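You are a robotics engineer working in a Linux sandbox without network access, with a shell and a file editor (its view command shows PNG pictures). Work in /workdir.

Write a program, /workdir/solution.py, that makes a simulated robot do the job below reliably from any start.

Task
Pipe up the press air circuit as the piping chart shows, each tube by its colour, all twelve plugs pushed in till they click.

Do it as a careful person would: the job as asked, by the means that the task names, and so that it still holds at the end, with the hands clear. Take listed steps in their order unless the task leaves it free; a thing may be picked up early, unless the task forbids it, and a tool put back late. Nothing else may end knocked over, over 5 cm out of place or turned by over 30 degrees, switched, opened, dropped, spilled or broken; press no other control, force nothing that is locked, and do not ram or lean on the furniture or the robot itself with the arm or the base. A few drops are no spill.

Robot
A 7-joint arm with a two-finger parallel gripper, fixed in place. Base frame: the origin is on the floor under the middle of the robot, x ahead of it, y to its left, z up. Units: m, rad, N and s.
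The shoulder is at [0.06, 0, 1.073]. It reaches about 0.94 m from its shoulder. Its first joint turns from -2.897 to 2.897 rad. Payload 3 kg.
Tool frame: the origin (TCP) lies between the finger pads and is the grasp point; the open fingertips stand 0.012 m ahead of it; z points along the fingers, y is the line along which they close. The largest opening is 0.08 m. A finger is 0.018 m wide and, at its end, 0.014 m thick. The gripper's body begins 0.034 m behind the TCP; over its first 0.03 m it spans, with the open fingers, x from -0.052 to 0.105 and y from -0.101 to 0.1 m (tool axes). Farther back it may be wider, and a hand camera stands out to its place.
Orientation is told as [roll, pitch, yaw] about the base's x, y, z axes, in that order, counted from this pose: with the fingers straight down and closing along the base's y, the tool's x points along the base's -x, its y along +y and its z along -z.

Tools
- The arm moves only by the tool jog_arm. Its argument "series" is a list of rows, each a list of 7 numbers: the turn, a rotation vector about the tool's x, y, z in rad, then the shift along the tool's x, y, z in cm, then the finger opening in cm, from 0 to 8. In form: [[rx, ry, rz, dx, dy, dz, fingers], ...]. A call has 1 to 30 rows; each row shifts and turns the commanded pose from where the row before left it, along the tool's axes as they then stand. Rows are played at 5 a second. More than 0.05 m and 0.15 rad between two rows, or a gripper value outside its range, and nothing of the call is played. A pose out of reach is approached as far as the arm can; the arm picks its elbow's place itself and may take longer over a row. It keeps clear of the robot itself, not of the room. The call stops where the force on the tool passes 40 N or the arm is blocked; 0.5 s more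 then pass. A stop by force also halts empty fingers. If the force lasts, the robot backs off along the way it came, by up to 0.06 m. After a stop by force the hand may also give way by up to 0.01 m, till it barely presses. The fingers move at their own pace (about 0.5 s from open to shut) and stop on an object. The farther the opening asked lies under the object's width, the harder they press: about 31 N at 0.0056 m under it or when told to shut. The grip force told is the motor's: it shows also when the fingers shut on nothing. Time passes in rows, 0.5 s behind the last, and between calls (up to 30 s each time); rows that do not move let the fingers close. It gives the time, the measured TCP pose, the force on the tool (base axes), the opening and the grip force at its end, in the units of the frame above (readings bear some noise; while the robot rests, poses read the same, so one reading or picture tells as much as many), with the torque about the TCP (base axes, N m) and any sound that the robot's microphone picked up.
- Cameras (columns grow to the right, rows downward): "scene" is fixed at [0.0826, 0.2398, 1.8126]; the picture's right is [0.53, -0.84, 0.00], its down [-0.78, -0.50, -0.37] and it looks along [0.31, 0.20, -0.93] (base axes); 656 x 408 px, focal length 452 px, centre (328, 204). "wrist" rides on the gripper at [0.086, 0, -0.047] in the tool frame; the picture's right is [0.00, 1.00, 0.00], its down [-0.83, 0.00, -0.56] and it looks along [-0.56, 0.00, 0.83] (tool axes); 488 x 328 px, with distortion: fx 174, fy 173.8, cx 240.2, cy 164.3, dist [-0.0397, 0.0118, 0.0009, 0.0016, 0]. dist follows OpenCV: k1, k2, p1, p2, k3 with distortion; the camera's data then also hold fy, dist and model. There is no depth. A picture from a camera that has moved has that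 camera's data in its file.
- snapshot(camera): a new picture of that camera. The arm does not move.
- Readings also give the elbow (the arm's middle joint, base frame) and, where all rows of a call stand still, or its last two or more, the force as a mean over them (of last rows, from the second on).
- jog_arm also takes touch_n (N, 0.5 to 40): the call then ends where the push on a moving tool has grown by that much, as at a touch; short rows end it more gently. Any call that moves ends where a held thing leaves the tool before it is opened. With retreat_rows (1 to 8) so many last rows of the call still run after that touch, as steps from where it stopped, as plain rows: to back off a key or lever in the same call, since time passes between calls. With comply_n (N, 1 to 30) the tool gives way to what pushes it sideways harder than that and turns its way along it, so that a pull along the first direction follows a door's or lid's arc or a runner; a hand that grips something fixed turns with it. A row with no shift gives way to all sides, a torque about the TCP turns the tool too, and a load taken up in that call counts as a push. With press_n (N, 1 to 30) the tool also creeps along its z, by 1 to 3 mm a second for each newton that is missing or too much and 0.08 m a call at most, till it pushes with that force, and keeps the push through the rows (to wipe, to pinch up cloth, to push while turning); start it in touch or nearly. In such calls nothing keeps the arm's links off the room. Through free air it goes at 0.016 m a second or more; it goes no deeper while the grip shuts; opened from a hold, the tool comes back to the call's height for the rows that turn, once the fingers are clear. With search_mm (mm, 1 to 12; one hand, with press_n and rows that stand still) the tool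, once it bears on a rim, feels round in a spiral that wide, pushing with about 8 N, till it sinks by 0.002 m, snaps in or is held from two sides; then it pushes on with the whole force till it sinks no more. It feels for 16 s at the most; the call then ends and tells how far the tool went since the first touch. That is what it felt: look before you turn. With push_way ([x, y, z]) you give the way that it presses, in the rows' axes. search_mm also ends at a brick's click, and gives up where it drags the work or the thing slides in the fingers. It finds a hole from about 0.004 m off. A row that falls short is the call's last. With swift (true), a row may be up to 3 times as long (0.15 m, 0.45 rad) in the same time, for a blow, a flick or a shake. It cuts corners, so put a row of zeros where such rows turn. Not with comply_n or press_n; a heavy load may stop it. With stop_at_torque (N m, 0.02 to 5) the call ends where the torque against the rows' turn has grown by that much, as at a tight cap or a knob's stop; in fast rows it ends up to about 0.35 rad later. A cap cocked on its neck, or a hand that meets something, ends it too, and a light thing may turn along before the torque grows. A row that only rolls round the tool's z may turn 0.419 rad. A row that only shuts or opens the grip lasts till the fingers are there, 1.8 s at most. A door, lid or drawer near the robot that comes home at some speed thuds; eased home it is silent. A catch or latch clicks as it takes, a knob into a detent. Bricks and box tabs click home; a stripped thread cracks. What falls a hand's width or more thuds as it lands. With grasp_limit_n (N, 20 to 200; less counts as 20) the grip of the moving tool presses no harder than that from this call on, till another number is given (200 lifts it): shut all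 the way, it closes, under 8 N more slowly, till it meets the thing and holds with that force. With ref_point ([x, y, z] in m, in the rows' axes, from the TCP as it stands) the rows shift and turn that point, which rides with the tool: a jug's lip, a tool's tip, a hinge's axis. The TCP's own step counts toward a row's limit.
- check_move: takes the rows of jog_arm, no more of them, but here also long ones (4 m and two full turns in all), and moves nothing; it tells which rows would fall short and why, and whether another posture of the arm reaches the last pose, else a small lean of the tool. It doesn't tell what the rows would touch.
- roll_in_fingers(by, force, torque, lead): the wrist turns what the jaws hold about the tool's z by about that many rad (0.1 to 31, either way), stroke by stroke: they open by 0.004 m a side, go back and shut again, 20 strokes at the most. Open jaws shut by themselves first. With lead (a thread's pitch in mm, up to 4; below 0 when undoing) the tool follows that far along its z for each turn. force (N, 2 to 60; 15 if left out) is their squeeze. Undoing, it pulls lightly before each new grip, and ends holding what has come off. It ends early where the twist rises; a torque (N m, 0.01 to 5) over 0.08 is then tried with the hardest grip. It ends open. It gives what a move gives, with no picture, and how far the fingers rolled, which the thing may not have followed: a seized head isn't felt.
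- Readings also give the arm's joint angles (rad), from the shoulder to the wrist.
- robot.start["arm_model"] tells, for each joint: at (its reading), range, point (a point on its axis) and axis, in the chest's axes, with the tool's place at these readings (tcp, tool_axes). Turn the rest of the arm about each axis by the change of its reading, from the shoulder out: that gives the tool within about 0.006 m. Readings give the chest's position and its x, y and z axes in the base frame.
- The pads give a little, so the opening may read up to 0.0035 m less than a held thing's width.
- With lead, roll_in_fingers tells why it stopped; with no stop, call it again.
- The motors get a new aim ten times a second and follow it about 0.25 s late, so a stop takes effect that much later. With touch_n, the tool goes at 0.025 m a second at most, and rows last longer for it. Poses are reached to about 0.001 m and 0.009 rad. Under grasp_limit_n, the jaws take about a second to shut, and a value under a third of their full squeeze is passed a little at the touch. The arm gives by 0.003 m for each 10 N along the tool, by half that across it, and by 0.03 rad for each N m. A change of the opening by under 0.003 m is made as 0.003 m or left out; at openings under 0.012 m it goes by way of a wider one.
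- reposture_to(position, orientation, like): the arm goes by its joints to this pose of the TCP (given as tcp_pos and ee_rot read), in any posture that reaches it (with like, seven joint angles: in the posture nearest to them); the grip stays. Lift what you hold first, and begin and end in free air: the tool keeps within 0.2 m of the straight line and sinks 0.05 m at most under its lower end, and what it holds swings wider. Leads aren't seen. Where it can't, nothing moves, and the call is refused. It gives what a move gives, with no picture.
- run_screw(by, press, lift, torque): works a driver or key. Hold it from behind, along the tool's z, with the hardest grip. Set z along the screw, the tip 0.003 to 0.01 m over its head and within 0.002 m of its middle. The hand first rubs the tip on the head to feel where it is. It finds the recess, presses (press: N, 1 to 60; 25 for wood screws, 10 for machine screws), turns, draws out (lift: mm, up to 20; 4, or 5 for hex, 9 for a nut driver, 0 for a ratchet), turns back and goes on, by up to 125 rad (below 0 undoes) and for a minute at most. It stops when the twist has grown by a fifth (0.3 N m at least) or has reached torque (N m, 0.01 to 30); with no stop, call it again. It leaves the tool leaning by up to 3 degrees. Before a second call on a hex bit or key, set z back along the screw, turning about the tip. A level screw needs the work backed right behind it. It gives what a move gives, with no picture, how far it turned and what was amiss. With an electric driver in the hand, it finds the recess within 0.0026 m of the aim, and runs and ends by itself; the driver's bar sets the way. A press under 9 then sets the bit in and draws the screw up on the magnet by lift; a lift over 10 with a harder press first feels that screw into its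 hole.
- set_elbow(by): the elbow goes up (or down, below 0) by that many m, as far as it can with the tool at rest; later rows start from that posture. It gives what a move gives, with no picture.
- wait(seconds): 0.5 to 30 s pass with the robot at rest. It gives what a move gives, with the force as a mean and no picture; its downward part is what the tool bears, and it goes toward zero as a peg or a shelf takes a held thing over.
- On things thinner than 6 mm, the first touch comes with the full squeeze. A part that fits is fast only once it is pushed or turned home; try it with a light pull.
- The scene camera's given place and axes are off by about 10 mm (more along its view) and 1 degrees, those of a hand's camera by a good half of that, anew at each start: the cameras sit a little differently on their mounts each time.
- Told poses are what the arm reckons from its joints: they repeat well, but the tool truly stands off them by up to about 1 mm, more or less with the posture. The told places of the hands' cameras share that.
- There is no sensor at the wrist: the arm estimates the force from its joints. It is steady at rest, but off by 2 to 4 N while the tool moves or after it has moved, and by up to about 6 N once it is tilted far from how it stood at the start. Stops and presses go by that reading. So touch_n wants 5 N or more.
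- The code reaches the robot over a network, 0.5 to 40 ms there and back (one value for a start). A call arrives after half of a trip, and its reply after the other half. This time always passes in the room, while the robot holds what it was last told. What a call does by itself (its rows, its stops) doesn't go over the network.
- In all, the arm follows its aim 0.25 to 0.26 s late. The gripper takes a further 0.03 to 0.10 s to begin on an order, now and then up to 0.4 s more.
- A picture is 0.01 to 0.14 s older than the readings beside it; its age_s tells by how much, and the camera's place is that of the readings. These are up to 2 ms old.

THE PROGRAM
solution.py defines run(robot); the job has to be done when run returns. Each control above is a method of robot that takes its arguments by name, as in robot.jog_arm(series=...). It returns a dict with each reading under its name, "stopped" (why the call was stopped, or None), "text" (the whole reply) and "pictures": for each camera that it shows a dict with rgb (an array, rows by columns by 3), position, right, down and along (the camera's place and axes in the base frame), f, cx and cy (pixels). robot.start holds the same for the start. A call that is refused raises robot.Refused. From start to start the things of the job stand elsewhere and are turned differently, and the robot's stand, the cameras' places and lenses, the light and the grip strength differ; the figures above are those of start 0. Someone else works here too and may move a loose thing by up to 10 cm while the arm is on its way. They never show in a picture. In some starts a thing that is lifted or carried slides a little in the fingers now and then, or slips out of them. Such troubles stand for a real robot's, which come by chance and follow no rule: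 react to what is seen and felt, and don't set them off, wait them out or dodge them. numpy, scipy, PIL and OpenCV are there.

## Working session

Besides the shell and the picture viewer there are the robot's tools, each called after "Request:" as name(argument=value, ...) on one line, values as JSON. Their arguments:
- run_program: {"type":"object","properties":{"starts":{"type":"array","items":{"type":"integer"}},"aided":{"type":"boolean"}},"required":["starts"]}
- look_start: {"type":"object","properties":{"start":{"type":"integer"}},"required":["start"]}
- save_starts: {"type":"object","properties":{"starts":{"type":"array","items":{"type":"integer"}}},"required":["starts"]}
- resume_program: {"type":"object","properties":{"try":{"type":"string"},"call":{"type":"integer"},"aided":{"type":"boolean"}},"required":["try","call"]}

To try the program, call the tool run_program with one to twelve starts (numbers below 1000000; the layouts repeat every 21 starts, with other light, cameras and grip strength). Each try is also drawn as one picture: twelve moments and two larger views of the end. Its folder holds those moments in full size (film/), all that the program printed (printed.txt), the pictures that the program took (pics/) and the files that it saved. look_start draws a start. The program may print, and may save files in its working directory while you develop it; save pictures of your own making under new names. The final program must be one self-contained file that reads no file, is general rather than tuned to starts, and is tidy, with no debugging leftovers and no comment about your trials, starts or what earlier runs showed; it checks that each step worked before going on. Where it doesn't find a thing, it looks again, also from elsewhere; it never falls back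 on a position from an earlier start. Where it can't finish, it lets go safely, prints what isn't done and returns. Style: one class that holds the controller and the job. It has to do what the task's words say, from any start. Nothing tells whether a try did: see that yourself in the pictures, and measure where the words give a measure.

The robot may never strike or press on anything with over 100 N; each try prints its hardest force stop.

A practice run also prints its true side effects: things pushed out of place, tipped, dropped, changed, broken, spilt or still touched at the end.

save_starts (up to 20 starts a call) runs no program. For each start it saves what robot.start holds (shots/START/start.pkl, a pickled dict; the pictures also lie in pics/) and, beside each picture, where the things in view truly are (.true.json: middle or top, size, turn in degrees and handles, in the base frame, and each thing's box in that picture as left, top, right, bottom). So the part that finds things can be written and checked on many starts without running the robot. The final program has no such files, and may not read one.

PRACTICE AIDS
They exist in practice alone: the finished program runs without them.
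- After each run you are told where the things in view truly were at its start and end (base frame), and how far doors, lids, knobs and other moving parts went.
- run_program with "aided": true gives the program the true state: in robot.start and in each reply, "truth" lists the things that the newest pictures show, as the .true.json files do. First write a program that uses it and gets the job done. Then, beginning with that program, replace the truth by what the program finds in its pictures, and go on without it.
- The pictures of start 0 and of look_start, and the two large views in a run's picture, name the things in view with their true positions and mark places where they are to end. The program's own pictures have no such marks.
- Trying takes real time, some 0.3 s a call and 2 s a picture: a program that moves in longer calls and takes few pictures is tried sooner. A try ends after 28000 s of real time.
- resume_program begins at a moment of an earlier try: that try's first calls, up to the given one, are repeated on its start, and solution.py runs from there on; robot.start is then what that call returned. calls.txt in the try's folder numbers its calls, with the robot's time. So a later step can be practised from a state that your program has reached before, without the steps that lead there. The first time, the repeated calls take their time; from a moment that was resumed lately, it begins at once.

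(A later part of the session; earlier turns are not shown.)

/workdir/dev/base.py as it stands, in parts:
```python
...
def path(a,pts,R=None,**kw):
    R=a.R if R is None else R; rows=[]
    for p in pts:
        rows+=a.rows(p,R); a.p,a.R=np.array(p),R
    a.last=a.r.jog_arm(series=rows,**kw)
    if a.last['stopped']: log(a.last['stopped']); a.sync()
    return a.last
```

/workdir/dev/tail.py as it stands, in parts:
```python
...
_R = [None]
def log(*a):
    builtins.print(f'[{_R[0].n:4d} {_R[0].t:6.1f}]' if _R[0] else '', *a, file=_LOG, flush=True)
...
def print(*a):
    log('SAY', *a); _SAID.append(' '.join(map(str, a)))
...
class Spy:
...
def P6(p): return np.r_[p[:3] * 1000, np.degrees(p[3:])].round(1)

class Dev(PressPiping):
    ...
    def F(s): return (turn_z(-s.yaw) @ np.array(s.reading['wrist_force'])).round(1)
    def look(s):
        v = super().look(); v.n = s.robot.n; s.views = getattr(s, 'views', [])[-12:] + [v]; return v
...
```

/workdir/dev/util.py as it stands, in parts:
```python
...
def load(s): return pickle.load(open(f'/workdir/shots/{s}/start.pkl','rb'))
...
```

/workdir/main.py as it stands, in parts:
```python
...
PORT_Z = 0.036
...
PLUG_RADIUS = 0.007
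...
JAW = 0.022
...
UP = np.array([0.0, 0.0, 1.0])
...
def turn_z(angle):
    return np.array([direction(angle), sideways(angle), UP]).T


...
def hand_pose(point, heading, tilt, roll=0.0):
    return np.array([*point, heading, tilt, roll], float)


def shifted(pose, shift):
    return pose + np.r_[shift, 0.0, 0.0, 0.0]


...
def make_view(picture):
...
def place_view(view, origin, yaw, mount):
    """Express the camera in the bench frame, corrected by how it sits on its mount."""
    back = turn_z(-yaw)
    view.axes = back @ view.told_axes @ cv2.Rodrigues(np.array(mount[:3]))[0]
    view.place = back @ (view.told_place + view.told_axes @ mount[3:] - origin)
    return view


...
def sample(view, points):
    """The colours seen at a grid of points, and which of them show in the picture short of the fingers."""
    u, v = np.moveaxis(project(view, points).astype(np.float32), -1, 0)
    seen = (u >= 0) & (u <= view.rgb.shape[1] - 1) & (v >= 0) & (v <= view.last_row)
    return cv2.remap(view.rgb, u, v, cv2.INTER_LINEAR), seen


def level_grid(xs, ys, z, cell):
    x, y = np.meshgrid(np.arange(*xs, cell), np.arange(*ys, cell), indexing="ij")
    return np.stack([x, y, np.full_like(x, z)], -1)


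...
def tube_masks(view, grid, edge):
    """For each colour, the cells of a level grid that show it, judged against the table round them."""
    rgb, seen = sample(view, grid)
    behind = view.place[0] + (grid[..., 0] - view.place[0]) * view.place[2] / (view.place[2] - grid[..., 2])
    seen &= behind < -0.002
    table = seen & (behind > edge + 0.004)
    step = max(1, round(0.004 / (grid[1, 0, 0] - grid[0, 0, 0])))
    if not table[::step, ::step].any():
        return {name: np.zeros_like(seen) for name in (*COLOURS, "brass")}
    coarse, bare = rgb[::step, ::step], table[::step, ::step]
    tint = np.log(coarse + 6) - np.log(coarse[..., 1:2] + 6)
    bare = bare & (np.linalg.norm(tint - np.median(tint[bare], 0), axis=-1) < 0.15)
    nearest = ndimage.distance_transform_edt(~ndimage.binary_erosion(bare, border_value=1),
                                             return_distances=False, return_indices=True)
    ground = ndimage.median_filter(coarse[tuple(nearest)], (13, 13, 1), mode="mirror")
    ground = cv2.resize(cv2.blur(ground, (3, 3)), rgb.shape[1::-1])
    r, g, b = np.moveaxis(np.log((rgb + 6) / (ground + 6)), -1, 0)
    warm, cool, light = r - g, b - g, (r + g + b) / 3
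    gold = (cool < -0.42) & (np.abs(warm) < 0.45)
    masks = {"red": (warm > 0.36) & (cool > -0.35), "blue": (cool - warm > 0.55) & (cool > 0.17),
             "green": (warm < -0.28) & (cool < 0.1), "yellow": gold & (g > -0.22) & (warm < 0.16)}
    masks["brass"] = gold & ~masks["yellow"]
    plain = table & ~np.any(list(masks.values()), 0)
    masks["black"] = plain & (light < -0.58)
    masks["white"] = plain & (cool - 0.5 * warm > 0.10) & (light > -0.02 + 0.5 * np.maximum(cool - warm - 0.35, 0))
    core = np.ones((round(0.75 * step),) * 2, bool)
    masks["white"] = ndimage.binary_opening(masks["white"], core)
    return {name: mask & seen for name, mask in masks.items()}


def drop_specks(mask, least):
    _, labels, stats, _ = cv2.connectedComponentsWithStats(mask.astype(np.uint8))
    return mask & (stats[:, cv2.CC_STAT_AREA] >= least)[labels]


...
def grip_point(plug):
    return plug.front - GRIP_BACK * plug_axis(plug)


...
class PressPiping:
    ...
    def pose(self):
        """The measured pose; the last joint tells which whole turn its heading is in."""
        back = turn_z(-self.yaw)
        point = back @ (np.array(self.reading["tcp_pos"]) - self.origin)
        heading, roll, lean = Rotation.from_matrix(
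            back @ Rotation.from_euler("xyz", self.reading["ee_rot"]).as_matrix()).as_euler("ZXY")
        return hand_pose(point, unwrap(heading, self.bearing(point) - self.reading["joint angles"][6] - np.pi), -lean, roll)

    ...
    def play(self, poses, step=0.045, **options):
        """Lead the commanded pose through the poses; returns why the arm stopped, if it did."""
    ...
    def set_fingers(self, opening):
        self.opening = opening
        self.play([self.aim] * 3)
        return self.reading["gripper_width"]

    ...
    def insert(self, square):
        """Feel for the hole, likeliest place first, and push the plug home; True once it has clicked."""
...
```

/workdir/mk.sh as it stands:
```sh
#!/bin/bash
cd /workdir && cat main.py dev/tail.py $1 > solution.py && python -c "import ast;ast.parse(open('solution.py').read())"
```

View /workdir/v/a.png

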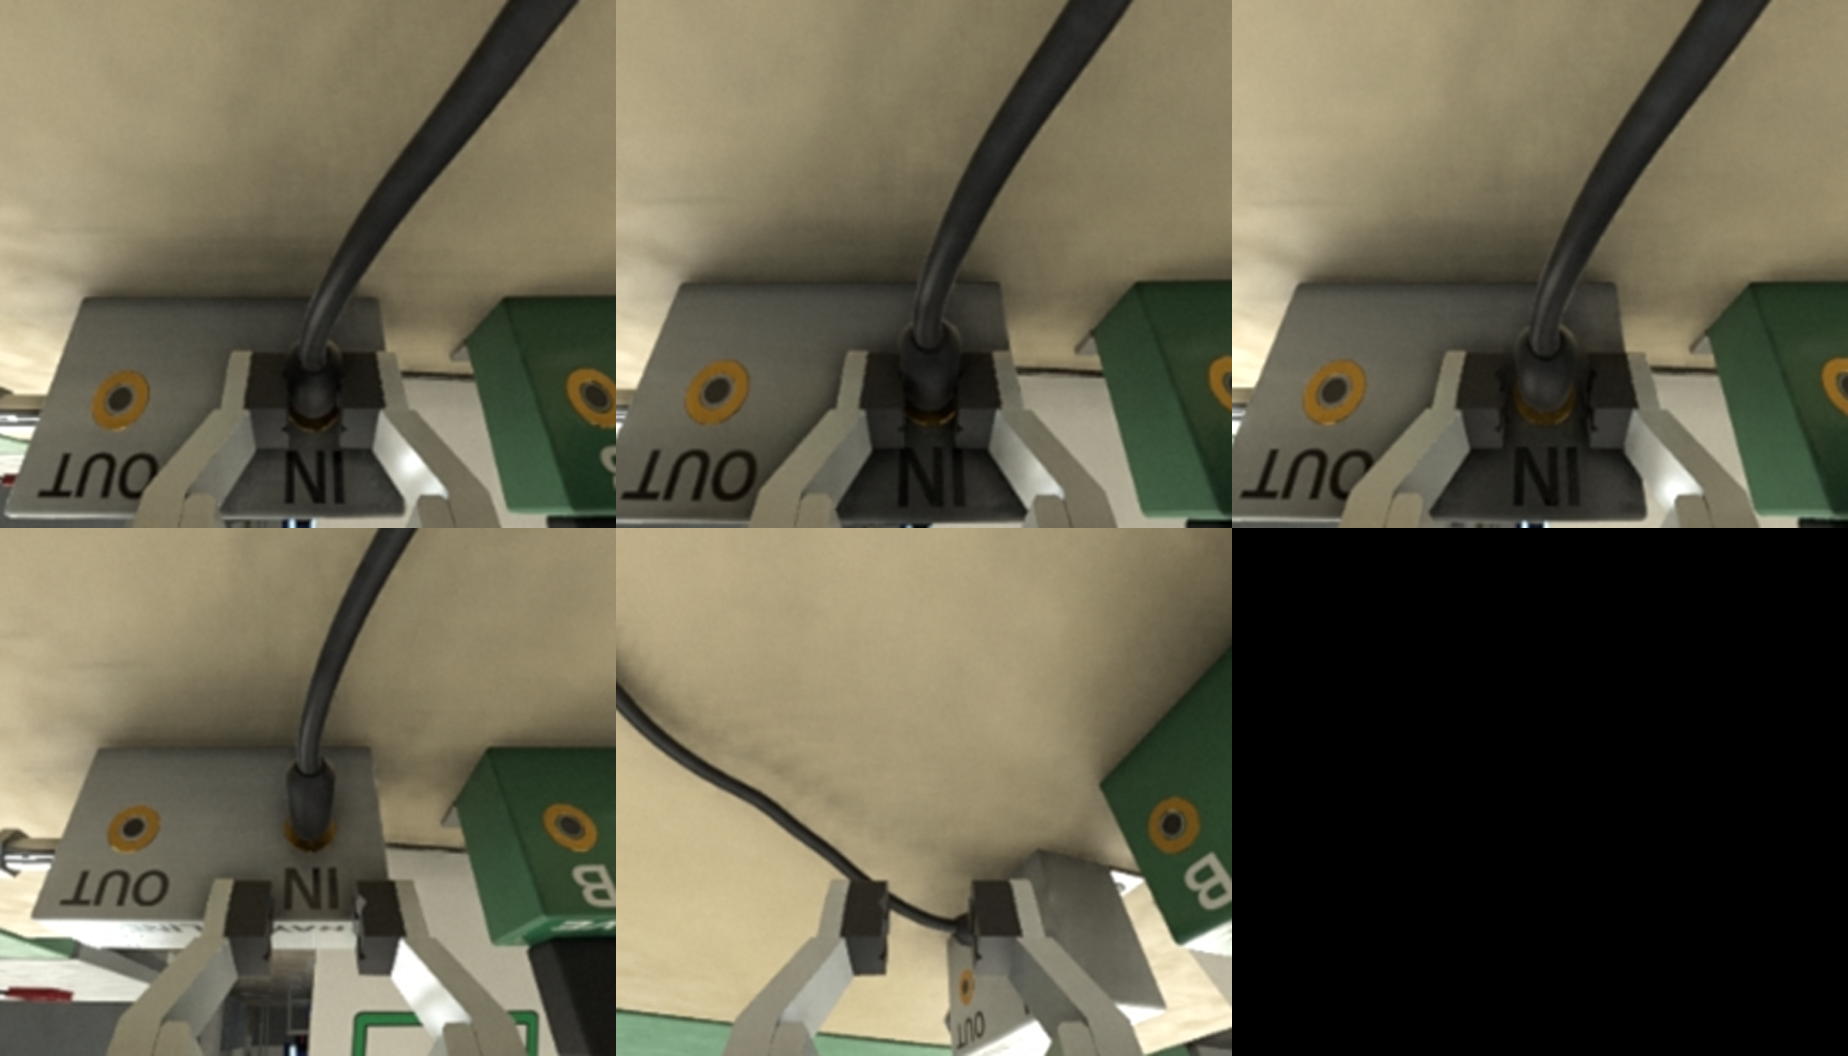

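```bash
cd /workdir && cat > dev/e1.py <<'E'

def run(robot):
    spy = Spy(robot); _R[0] = spy
    s = Dev(spy); vars(s).update(pickle.load(open('/workdir/runs/010_start1/state_0302.pkl', 'rb'))); s.opening = 0; s.aim = s.pose()
    square = hand_pose([0, -0.26, 0.036], 0, 0)
    def rep(t=''): log(t, (s.aim - square)[0].round(4) * 1000, P6(s.pose() - square), s.F(), (turn_z(-s.yaw) @ s.reading['ft_torque']), s.reading['gripper_width'], s.reading['gripper_force'])
    rep()
    s.play([s.aim]); rep()
    s.set_fingers(JAW); rep()
    p = hand_pose([-0.049, -0.26, 0.036], 0, 0.15)
    s.play([p]); rep(); s.look()
    s.set_fingers(0); rep(); s.look()
    for i in range(22):
        s.play([shifted(s.aim, [0.0015, 0, 0])]); rep()
        if i == 8: s.look()
        if s.clicked or s.F()[0] < -33: break
    s.look()
    s.play([shifted(s.aim, [s.pose()[0] - s.aim[0], 0, 0])]); rep()
    s.set_fingers(JAW); rep(); s.look()
    s.aim = s.pose(); s.play([shifted(s.aim, [-0.004, 0, 0.03])]); s.look()
    builtins.print(open('log.txt').read())
E
./mk.sh dev/e1.py
```

```text
(no output)
```

Request:
resume_program(try="010_start1", call=333, aided=true)

```text
start 1: the program ran to its end; ended at 479 s after 23 calls; force stops 0; side effects: none; picture: runs/012_start1/film.png
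truly, at the start (base frame, m): yellow air tube middle [0.482, 0.428, 0.744]; yellow plug middle [0.52, 0.577, 0.747], turned 165.0 degrees; yellow plug middle [0.444, 0.279, 0.747], turned -14.0 degrees; blue air tube middle [0.409, 0.323, 0.744]; blue plug middle [0.439, 0.474, 0.747], turned -11.0 degrees; blue plug middle [0.379, 0.173, 0.747], turned 168.0 degrees; red air tube middle [0.507, 0.264, 0.744]; red plug middle [0.553, 0.41, 0.747], turned 162.0 degrees; red plug middle [0.46, 0.118, 0.747], turned -17.0 degrees; green air tube middle [0.402, -0.135, 0.744]; green plug middle [0.394, 0.019, 0.747], turned 3.0 degrees; green plug middle [0.409, -0.288, 0.747], turned -178.0 degrees; black air tube middle [0.567, -0.214, 0.744]; black plug middle [0.553, -0.061, 0.747], turned 7.0 degrees; black plug middle [0.576, -0.367, 0.747], turned -179.0 degrees; white air tube middle [0.583, -0.067, 0.747]
truly, at the end (base frame, m): yellow air tube middle [0.592, 0.312, 0.77]; yellow plug middle [0.671, 0.245, 0.776], turned 78.0 degrees; yellow plug middle [0.67, 0.37, 0.776], turned 95.0 degrees; blue air tube middle [0.59, 0.176, 0.769]; blue plug middle [0.67, 0.131, 0.776], turned 30.0 degrees; blue plug middle [0.671, 0.209, 0.776], turned 88.0 degrees; red air tube middle [0.596, 0.36, 0.767]; red plug middle [0.67, 0.281, 0.776], turned 65.0 degrees; red plug middle [0.671, 0.43, 0.776], turned 94.0 degrees; green air tube middle [0.401, -0.134, 0.744]; green plug middle [0.409, -0.288, 0.747], turned -177.0 degrees; black air tube middle [0.525, -0.108, 0.754]; black plug middle [0.412, -0.013, 0.747], turned 37.0 degrees; black plug middle [0.667, -0.15, 0.775], turned -160.0 degrees; white air tube middle [0.589, 0.054, 0.768]; white plug middle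 [0.67, 0.089, 0.775], turned -88.0 degrees
[   0    0.0]  -12.200000000000001 [-12.2  -0.4   6.6   0.   18.4   0.2] [-8.2 -0.1  2.4] [-0.12  0.06 -0.11] 0.0126 28.1
[   1  463.3]  -12.200000000000001 [-12.2  -0.4   6.6   0.   18.4   0.2] [-7.9  0.   1.6] [-0.13  0.03 -0.11] 0.0126 28.2
[   2  464.9]  -12.200000000000001 [-12.2  -0.5   6.7   0.   18.4   0.2] [-1.3 -1.1  0.5] [-0.1  -0.11 -0.06] 0.0216 0.1
[   3  465.8]  -49.0 [-46.9  -0.6   1.   -0.1   9.1  -0.1] [ 0.9 -0.6  0.6] [0.11 0.14 0.12] 0.0216 0.0
[   5  467.2]  -49.0 [-46.9  -0.3   0.2  -0.1   9.1  -0.1] [-0.2 -1.3  0.3] [0.07 0.09 0.15] 0.0051 27.9
[   7  468.0]  -47.5 [-46.   -0.4  -0.   -0.1   9.   -0.1] [-3.8 -1.5  1.1] [0.03 0.08 0.09] 0.0051 27.8
[   8  468.8]  -46.0 [-45.8  -0.5  -0.1  -0.2   9.   -0.1] [-4.8 -1.8  1.8] [0.09 0.08 0.1 ] 0.0051 28.1
[   9  469.5]  -44.5 [-45.5  -0.3  -0.5  -0.1   8.9  -0.1] [-7.8 -1.7  2.5] [0.1  0.16 0.12] 0.0051 27.3
[  10  470.2]  -43.0 [-45.2  -0.4  -0.4  -0.1   8.8   0. ] [-9.6 -0.9  1.9] [0.06 0.18 0.13] 0.0051 27.9
[  11  470.9]  -41.5 [-44.2  -0.6  -0.3  -0.1   8.7   0. ] [-13.4  -0.2   2.4] [0.03 0.07 0.13] 0.0051 27.9
[  12  471.7]  -40.0 [-43.7  -0.4  -0.5  -0.2   8.7   0. ] [-16.3  -0.7   2.6] [-0.02  0.    0.06] 0.0051 28.2
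[  13  472.4]  -38.5 [-43.1  -0.8  -0.9  -0.2   8.6   0. ] [-18.9  -0.7   2.7] [-0.01  0.05  0.03] 0.0051 27.4
[  14  473.2]  -37.0 [-42.8  -1.   -1.3  -0.1   8.5   0. ] [-23.5   0.4   3.6] [0.01 0.05 0.06] 0.0051 27.6
[  15  473.9]  -35.5 [-42.7  -1.   -1.3  -0.2   8.4   0. ] [-27.   -0.3   3.4] [0.01 0.07 0.06] 0.0051 28.2
[  17  474.7]  -34.0 [-42.6  -1.1  -1.3  -0.3   8.3   0.1] [-33.1   1.3   4.9] [0.01 0.08 0.08] 0.0051 28.1
[  19  475.4]  -42.6 [-44.4  -0.8  -1.1  -0.2   8.8   0. ] [-11.6  -0.4   1.7] [0.06 0.15 0.  ] 0.0051 27.9
[  20  478.1]  -42.6 [-46.8  -1.2  -0.2  -0.2   8.8   0. ] [-0.9  1.1  0.8] [-0.07  0.08 -0.07] 0.0222 0.1
```

```bash
cd /workdir && cat > dev/e1.py <<'E'

def run(robot):
    spy = Spy(robot); _R[0] = spy
    s = Dev(spy); vars(s).update(pickle.load(open('/workdir/runs/010_start1/state_0302.pkl', 'rb'))); s.opening = 0; s.aim = s.pose()
    square = hand_pose([-0.0299, -0.26, 0.0434], 0, np.radians(19.1))
    def rep(t=''): log(t, (s.aim - square)[:3] * 1000, P6(s.pose() - square), s.F(), (turn_z(-s.yaw) @ s.reading['ft_torque']), s.reading['gripper_width'])
    rep()
    s.aim = shifted(s.pose(), [0.0023, 0, 0])
    s.play([shifted(s.aim, [0.009, 0, 0])], step=0.003); rep()
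    c = s.aim
    for y, z in [(0,1),(0,2),(0,3),(0,4),(0,0),(0,-1),(0,-2),(0,0),(1,1),(2,1),(3,1),(-1,1),(-2,1),(-3,1)]:
        s.play([shifted(c, [0, y/1000, z/1000])]); rep()
        if s.clicked: break
    builtins.print(open('log.txt').read())
E
./mk.sh dev/e1.py
```

```text
(no output)
```

Request:
resume_program(try="010_start1", call=325)

```text
start 1: the program ran to its end; ended at 468 s after 15 calls; force stops 0; side effects: black tube b is still touched; picture: runs/013_start1/film.png
truly, at the start (base frame, m): yellow air tube middle [0.482, 0.428, 0.744]; yellow plug middle [0.52, 0.577, 0.747], turned 165.0 degrees; yellow plug middle [0.444, 0.279, 0.747], turned -14.0 degrees; blue air tube middle [0.409, 0.323, 0.744]; blue plug middle [0.439, 0.474, 0.747], turned -11.0 degrees; blue plug middle [0.379, 0.173, 0.747], turned 168.0 degrees; red air tube middle [0.507, 0.264, 0.744]; red plug middle [0.553, 0.41, 0.747], turned 162.0 degrees; red plug middle [0.46, 0.118, 0.747], turned -17.0 degrees; green air tube middle [0.402, -0.135, 0.744]; green plug middle [0.394, 0.019, 0.747], turned 3.0 degrees; green plug middle [0.409, -0.288, 0.747], turned -178.0 degrees; black air tube middle [0.567, -0.214, 0.744]; black plug middle [0.553, -0.061, 0.747], turned 7.0 degrees; black plug middle [0.576, -0.367, 0.747], turned -179.0 degrees; white air tube middle [0.583, -0.067, 0.747]
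truly, at the end (base frame, m): yellow air tube middle [0.592, 0.312, 0.77]; yellow plug middle [0.671, 0.245, 0.776], turned 78.0 degrees; yellow plug middle [0.67, 0.37, 0.776], turned 95.0 degrees; blue air tube middle [0.59, 0.176, 0.769]; blue plug middle [0.67, 0.131, 0.776], turned 30.0 degrees; blue plug middle [0.671, 0.209, 0.776], turned 88.0 degrees; red air tube middle [0.596, 0.36, 0.767]; red plug middle [0.67, 0.281, 0.776], turned 65.0 degrees; red plug middle [0.671, 0.43, 0.776], turned 94.0 degrees; black air tube middle [0.529, -0.098, 0.755]; black plug middle [0.667, -0.15, 0.775], turned -156.0 degrees; white air tube middle [0.589, 0.054, 0.768]; white plug middle [0.67, 0.089, 0.775], turned -88.0 degrees; white plug middle [0.671, 0.011, 0.776], turned -90.0 degrees; piping chart middle [0.894, 0.05, 0.873], turned -100.0 degrees
[   0    0.0]  [ 4.07 -0.51 -0.32] [ 4.1 -0.5 -0.3 -0.  -0.4  0.1] [-6.6 -1.4 -0.4] [-0.19  0.01  0.03] 0.0126
[   1  457.5]  [15.37 -0.51 -0.32] [ 8.3 -0.4 -1.3  0.1 -0.9  0.3] [-19.6   0.6   1.5] [-0.34  0.07  0.21] 0.0126
[   2  458.2]  [15.37 -0.51  0.68] [ 8.6 -0.4 -1.3  0.1 -1.   0.3] [-20.4   0.9   0. ] [-0.34  0.1   0.2 ] 0.0126
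[   3  458.9]  [15.37 -0.51  1.68] [ 9.1 -0.5 -0.8  0.1 -1.   0.3] [-14.8  -1.1  -3.8] [-0.31  0.15  0.15] 0.0126
[   4  459.7]  [15.37 -0.51  2.68] [ 9.6 -0.5 -0.5  0.1 -1.   0.3] [-15.6  -0.6  -3. ] [-0.25  0.1   0.2 ] 0.0126
[   5  460.4]  [15.37 -0.51  3.68] [ 9.7 -0.6  0.1  0.  -1.   0.3] [-13.8  -1.2  -4.7] [-0.24  0.11  0.17] 0.0129
[   6  461.1]  [15.37 -0.51 -0.32] [ 9.7 -0.6 -0.1  0.1 -0.6  0.2] [-16.9  -0.3   4.1] [-0.23 -0.01  0.17] 0.0129
[   7  461.9]  [15.37 -0.51 -1.32] [ 9.8 -0.6 -0.1  0.  -0.6  0.2] [-16.9  -0.1   4.1] [-0.21 -0.04  0.17] 0.0129
[   8  462.6]  [15.37 -0.51 -2.32] [ 9.8 -0.6 -0.2 -0.  -0.5  0.2] [-17.8   0.2   6.3] [-0.2  -0.05  0.18] 0.0129
[   9  463.3]  [15.37 -0.51 -0.32] [ 9.8 -0.6 -0.2  0.  -0.5  0.3] [-17.5   0.    4.2] [-0.21 -0.07  0.16] 0.0129
[  10  464.1]  [15.37  0.49  0.68] [ 9.8 -0.6 -0.1 -0.1 -0.6  0.2] [-16.7  -2.    2.2] [-0.22 -0.02  0.12] 0.0129
[  11  464.8]  [15.37  1.49  0.68] [ 9.8 -0.5 -0.1 -0.1 -0.7  0.1] [-16.8  -3.7   2.1] [-0.22  0.    0.1 ] 0.0129
[  12  465.6]  [15.37  2.49  0.68] [ 9.8 -0.4 -0.2 -0.3 -0.6  0. ] [-13.7  -5.9   0.8] [-0.25 -0.01  0.04] 0.0129
[  13  466.3]  [15.37 -1.51  0.68] [ 9.9 -0.6 -0.1  0.2 -0.7  0.3] [-15.4   0.2   1.1] [-0.19  0.06  0.19] 0.0129
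[  14  467.0]  [15.37 -2.51  0.68] [ 9.9 -0.7 -0.1  0.2 -0.7  0.4] [-15.7   2.4   3.4] [-0.17  0.05  0.2 ] 0.0129
[  15  467.8]  [15.37 -3.51  0.68] [ 9.9 -0.9 -0.2  0.4 -0.7  0.5] [-19.2   5.    4.3] [-0.18  0.01  0.26] 0.0129
```

```bash
cd /workdir && cat > dev/e1.py <<'E'

def run(robot):
    spy = Spy(robot); _R[0] = spy
    s = Dev(spy); vars(s).update(pickle.load(open('/workdir/runs/010_start1/state_0302.pkl', 'rb'))); s.opening = 0; s.aim = s.pose()
    square = hand_pose([-0.0299, -0.26, 0.0434], 0, np.radians(19.1))
    def rep(t=''): log(t, (s.aim - square)[:3] * 1000, P6(s.pose() - square), s.F(), s.reading['gripper_width'])
    rep()
    s.aim = shifted(s.pose(), [0.0023, 0, 0])
    s.play([shifted(s.aim, [0.005, 0, 0.002])], step=0.003); rep()
    for i in range(9):
        s.play([shifted(s.aim, [0.0013, 0, 0.0003])]); rep()
        if s.clicked: break
    builtins.print(open('log.txt').read())
E
./mk.sh dev/e1.py
```

```text
(no output)
```

Request:
resume_program(try="010_start1", call=325)

```text
start 1: the program ran to its end; ended at 462 s after 7 calls; force stops 0; side effects: black tube b is still touched; picture: runs/014_start1/film.png
truly, at the start (base frame, m): yellow air tube middle [0.482, 0.428, 0.744]; yellow plug middle [0.52, 0.577, 0.747], turned 165.0 degrees; yellow plug middle [0.444, 0.279, 0.747], turned -14.0 degrees; blue air tube middle [0.409, 0.323, 0.744]; blue plug middle [0.439, 0.474, 0.747], turned -11.0 degrees; blue plug middle [0.379, 0.173, 0.747], turned 168.0 degrees; red air tube middle [0.507, 0.264, 0.744]; red plug middle [0.553, 0.41, 0.747], turned 162.0 degrees; red plug middle [0.46, 0.118, 0.747], turned -17.0 degrees; green air tube middle [0.402, -0.135, 0.744]; green plug middle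 [0.394, 0.019, 0.747], turned 3.0 degrees; green plug middle [0.409, -0.288, 0.747], turned -178.0 degrees; black air tube middle [0.567, -0.214, 0.744]; black plug middle [0.553, -0.061, 0.747], turned 7.0 degrees; black plug middle [0.576, -0.367, 0.747], turned -179.0 degrees; white air tube middle [0.583, -0.067, 0.747]
truly, at the end (base frame, m): yellow air tube middle [0.592, 0.312, 0.77]; yellow plug middle [0.671, 0.245, 0.776], turned 78.0 degrees; yellow plug middle [0.67, 0.37, 0.776], turned 95.0 degrees; blue air tube middle [0.59, 0.176, 0.769]; blue plug middle [0.67, 0.131, 0.776], turned 30.0 degrees; blue plug middle [0.671, 0.209, 0.776], turned 88.0 degrees; red air tube middle [0.596, 0.36, 0.767]; red plug middle [0.67, 0.281, 0.776], turned 65.0 degrees; red plug middle [0.671, 0.43, 0.776], turned 94.0 degrees; black air tube middle [0.532, -0.099, 0.756]; black plug middle [0.671, -0.15, 0.776], turned -128.0 degrees; white air tube middle [0.589, 0.054, 0.768]; white plug middle [0.67, 0.089, 0.775], turned -88.0 degrees; white plug middle [0.671, 0.011, 0.776], turned -90.0 degrees; piping chart middle [0.894, 0.05, 0.873], turned -100.0 degrees
[   0    0.0]  [ 4.07 -0.51 -0.32] [ 4.1 -0.5 -0.3 -0.  -0.4  0.1] [-6.6 -1.4 -0.4] 0.0126
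[   1  457.3]  [11.37 -0.51  1.68] [ 7.5 -0.4 -0.   0.  -0.7  0.2] [-12.2  -0.9  -1.9] 0.0126
[   2  458.0]  [12.67 -0.51  1.98] [ 8.2 -0.6  0.4  0.  -0.8  0.2] [-13.5  -0.9  -2.4] 0.0126
[   3  458.7]  [13.97 -0.51  2.28] [ 8.6 -0.6  0.5  0.  -0.8  0.3] [-14.7  -0.4  -1.6] 0.0126
[   4  459.5]  [15.27 -0.51  2.58] [ 9.2 -0.5  0.6  0.1 -0.9  0.3] [-16.9  -0.1  -1.4] 0.0126
[   5  460.2]  [16.57 -0.51  2.88] [10.3 -0.7  0.7  0.1 -0.9  0.3] [-19.4   0.7  -0.6] 0.0126
[   6  460.9]  [17.87 -0.51  3.18] [12.  -0.3  0.7  0.  -1.   0.3] [-17.4   1.1  -2.9] 0.0129
[   7  461.7] HEARD snap
[   7  461.7]  [19.17 -0.51  3.48] [13.7 -0.5  0.9  0.  -1.   0.3] [-15.9   0.6  -2.6] 0.0129
```

```bash
cd /workdir && cat > dev/meas.py <<'E'
import sys,pickle; sys.path.insert(0,'/workdir')
from main import *
tiles=[]
for f in sys.argv[1:]:
    d=pickle.load(open(f,'rb')); plug=d['plug']; colour=d['colour']; point=grip_point(plug)
    grid=level_grid(point[0]+np.array([-0.07,0.07]),point[1]+np.array([-0.07,0.07]),PLUG_RADIUS,0.0004)
    col=[]
    for v in d['views']:
        v.rgb=v.rgb.astype(np.float32)
        m=tube_masks(v,grid,d['edge']); im=np.clip(sample(v,grid)[0]*1.3,0,255)[...,::-1].astype(np.uint8).copy()
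        body=ndimage.binary_fill_holes(drop_specks(ndimage.binary_closing(m[colour],iterations=2),300))
        im[body&~ndimage.binary_erosion(body)]=(255,0,255)
        col.append(cv2.resize(im[75:-75,75:-75][::-1,::-1],None,fx=1.6,fy=1.6,interpolation=cv2.INTER_CUBIC))
    tiles.append(np.vstack(col))
cv2.imwrite('/workdir/v/a.png',np.hstack(tiles))
E
cd runs/010_start1; python ../../dev/meas.py measure_0399.pkl measure_0589.pkl measure_0627.pkl measure_0678.pkl measure_0245.pkl measure_0094.pkl
```

```text
(no output)
```

View /workdir/v/a.png

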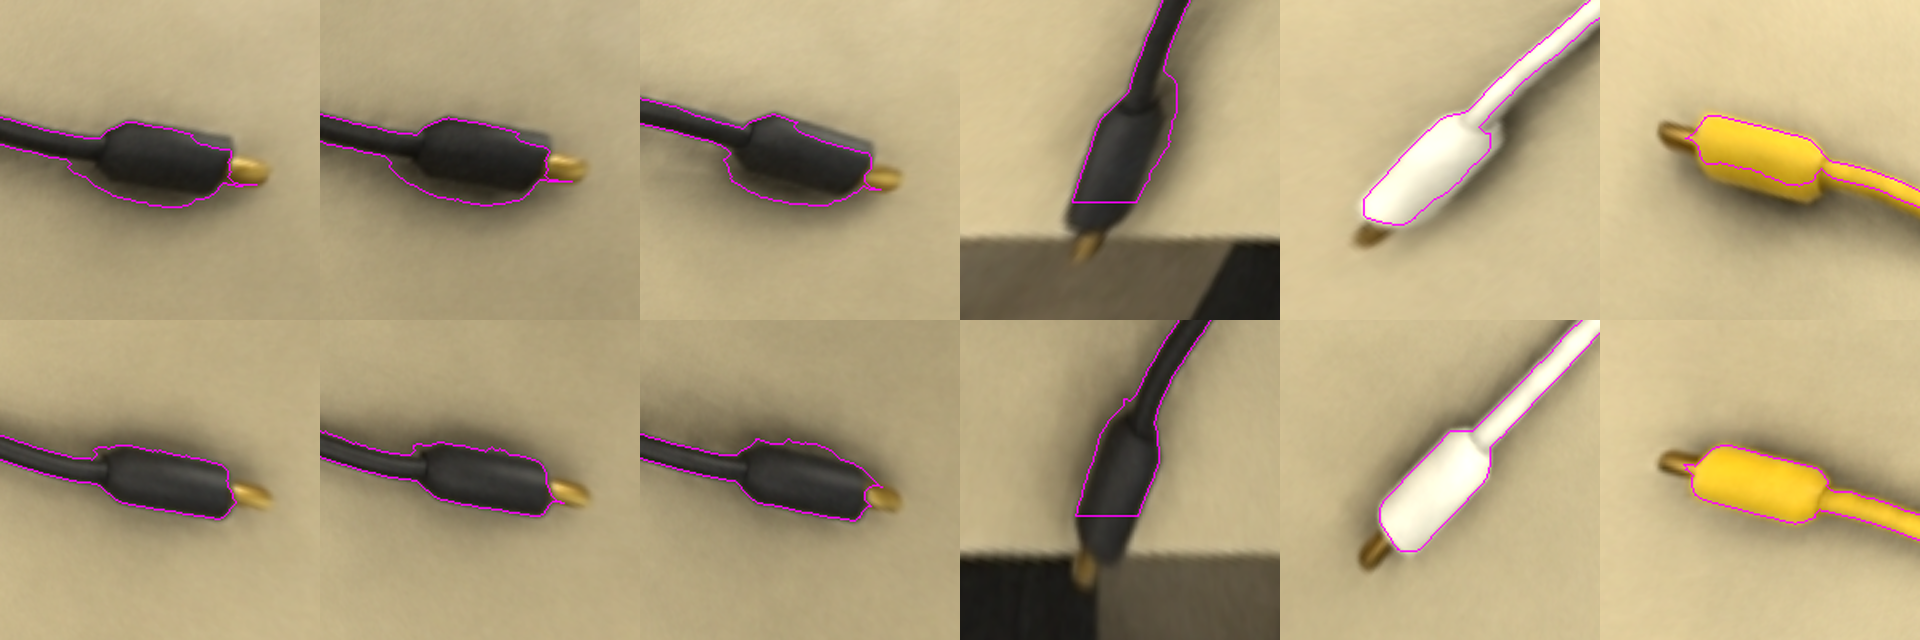

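```bash
cd /workdir && python - <<'E'
s=open('main.py').read()
old=s[s.index("    warm, cool, light = r - g"):s.index("def drop_specks")]
new='''    warm, cool, light = r - g, b - g, (r + g + b) / 3
    grey = ndimage.gaussian_filter(cool - 0.5 * warm, 0.15 * step)
    gold = (cool < -0.42) & (np.abs(warm) < 0.45)
    masks = {"red": (warm > 0.36) & (cool > -0.35), "blue": (cool - warm > 0.55) & (cool > 0.17),
             "green": (warm < -0.28) & (cool < 0.1), "yellow": gold & (g > -0.22) & (warm < 0.16)}
    masks["brass"] = gold & ~masks["yellow"]
    plain = table & ~np.any(list(masks.values()), 0)
    masks["black"] = plain & (light < -0.3) & (grey > np.interp(light, (-1.1, -0.6, -0.3), (0.03, 0.06, 0.12)))
    masks["white"] = plain & (grey > 0.10) & (light > -0.12 + 0.8 * np.maximum(cool - warm - 0.3, 0))
    for name in ("black", "white"):
        masks[name] = ndimage.binary_opening(masks[name], np.ones((round(0.75 * step),) * 2, bool))
    masks["table"] = table
    masks["dbg"] = np.stack([light, warm, cool, grey], -1)
    return {name: mask & seen if name != "dbg" else mask for name, mask in masks.items()}


'''
open('m2.py','w').write(s.replace(old,new))
E
cat > t2.py <<'E'
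from m2 import *
import pickle
C=pickle.load(open('dev/cal.pkl','rb')); ims=[]
PAL=dict(red=(0,0,255),yellow=(0,255,255),blue=(255,80,0),green=(0,200,0),black=(0,0,0),white=(255,255,255),brass=(0,120,200))
for s in [0,1,4,8,13,18]:
    L=pickle.load(open(f'runs/004_start{s}/log.pkl','rb'))
    fix,o,yaw,_,_=C[s]
    W=[place_view(make_view(d['pictures']['wrist']),o-PORT_Z*UP,yaw,fix) for d in L[11:14]]
    v=min(W,key=lambda v:v.place[1])
    grid=level_grid((-0.3,0),(-0.5,0.1),0.005,0.001); m=tube_masks(v,grid,-0.325)
    im=np.full(grid.shape,128,np.uint8)
    for k in PAL: im[m[k]]=PAL[k]
    g=np.clip(100+m['dbg'][...,3]*500,0,255).astype(np.uint8)
    ims.append(np.hstack([np.clip(sample(v,grid)[0][...,::-1],0,255).astype(np.uint8),np.dstack([g]*3),im])[20:290])
cv2.imwrite('v/a.png',np.vstack(ims))
E
python t2.py
```

```text
(no output)
```

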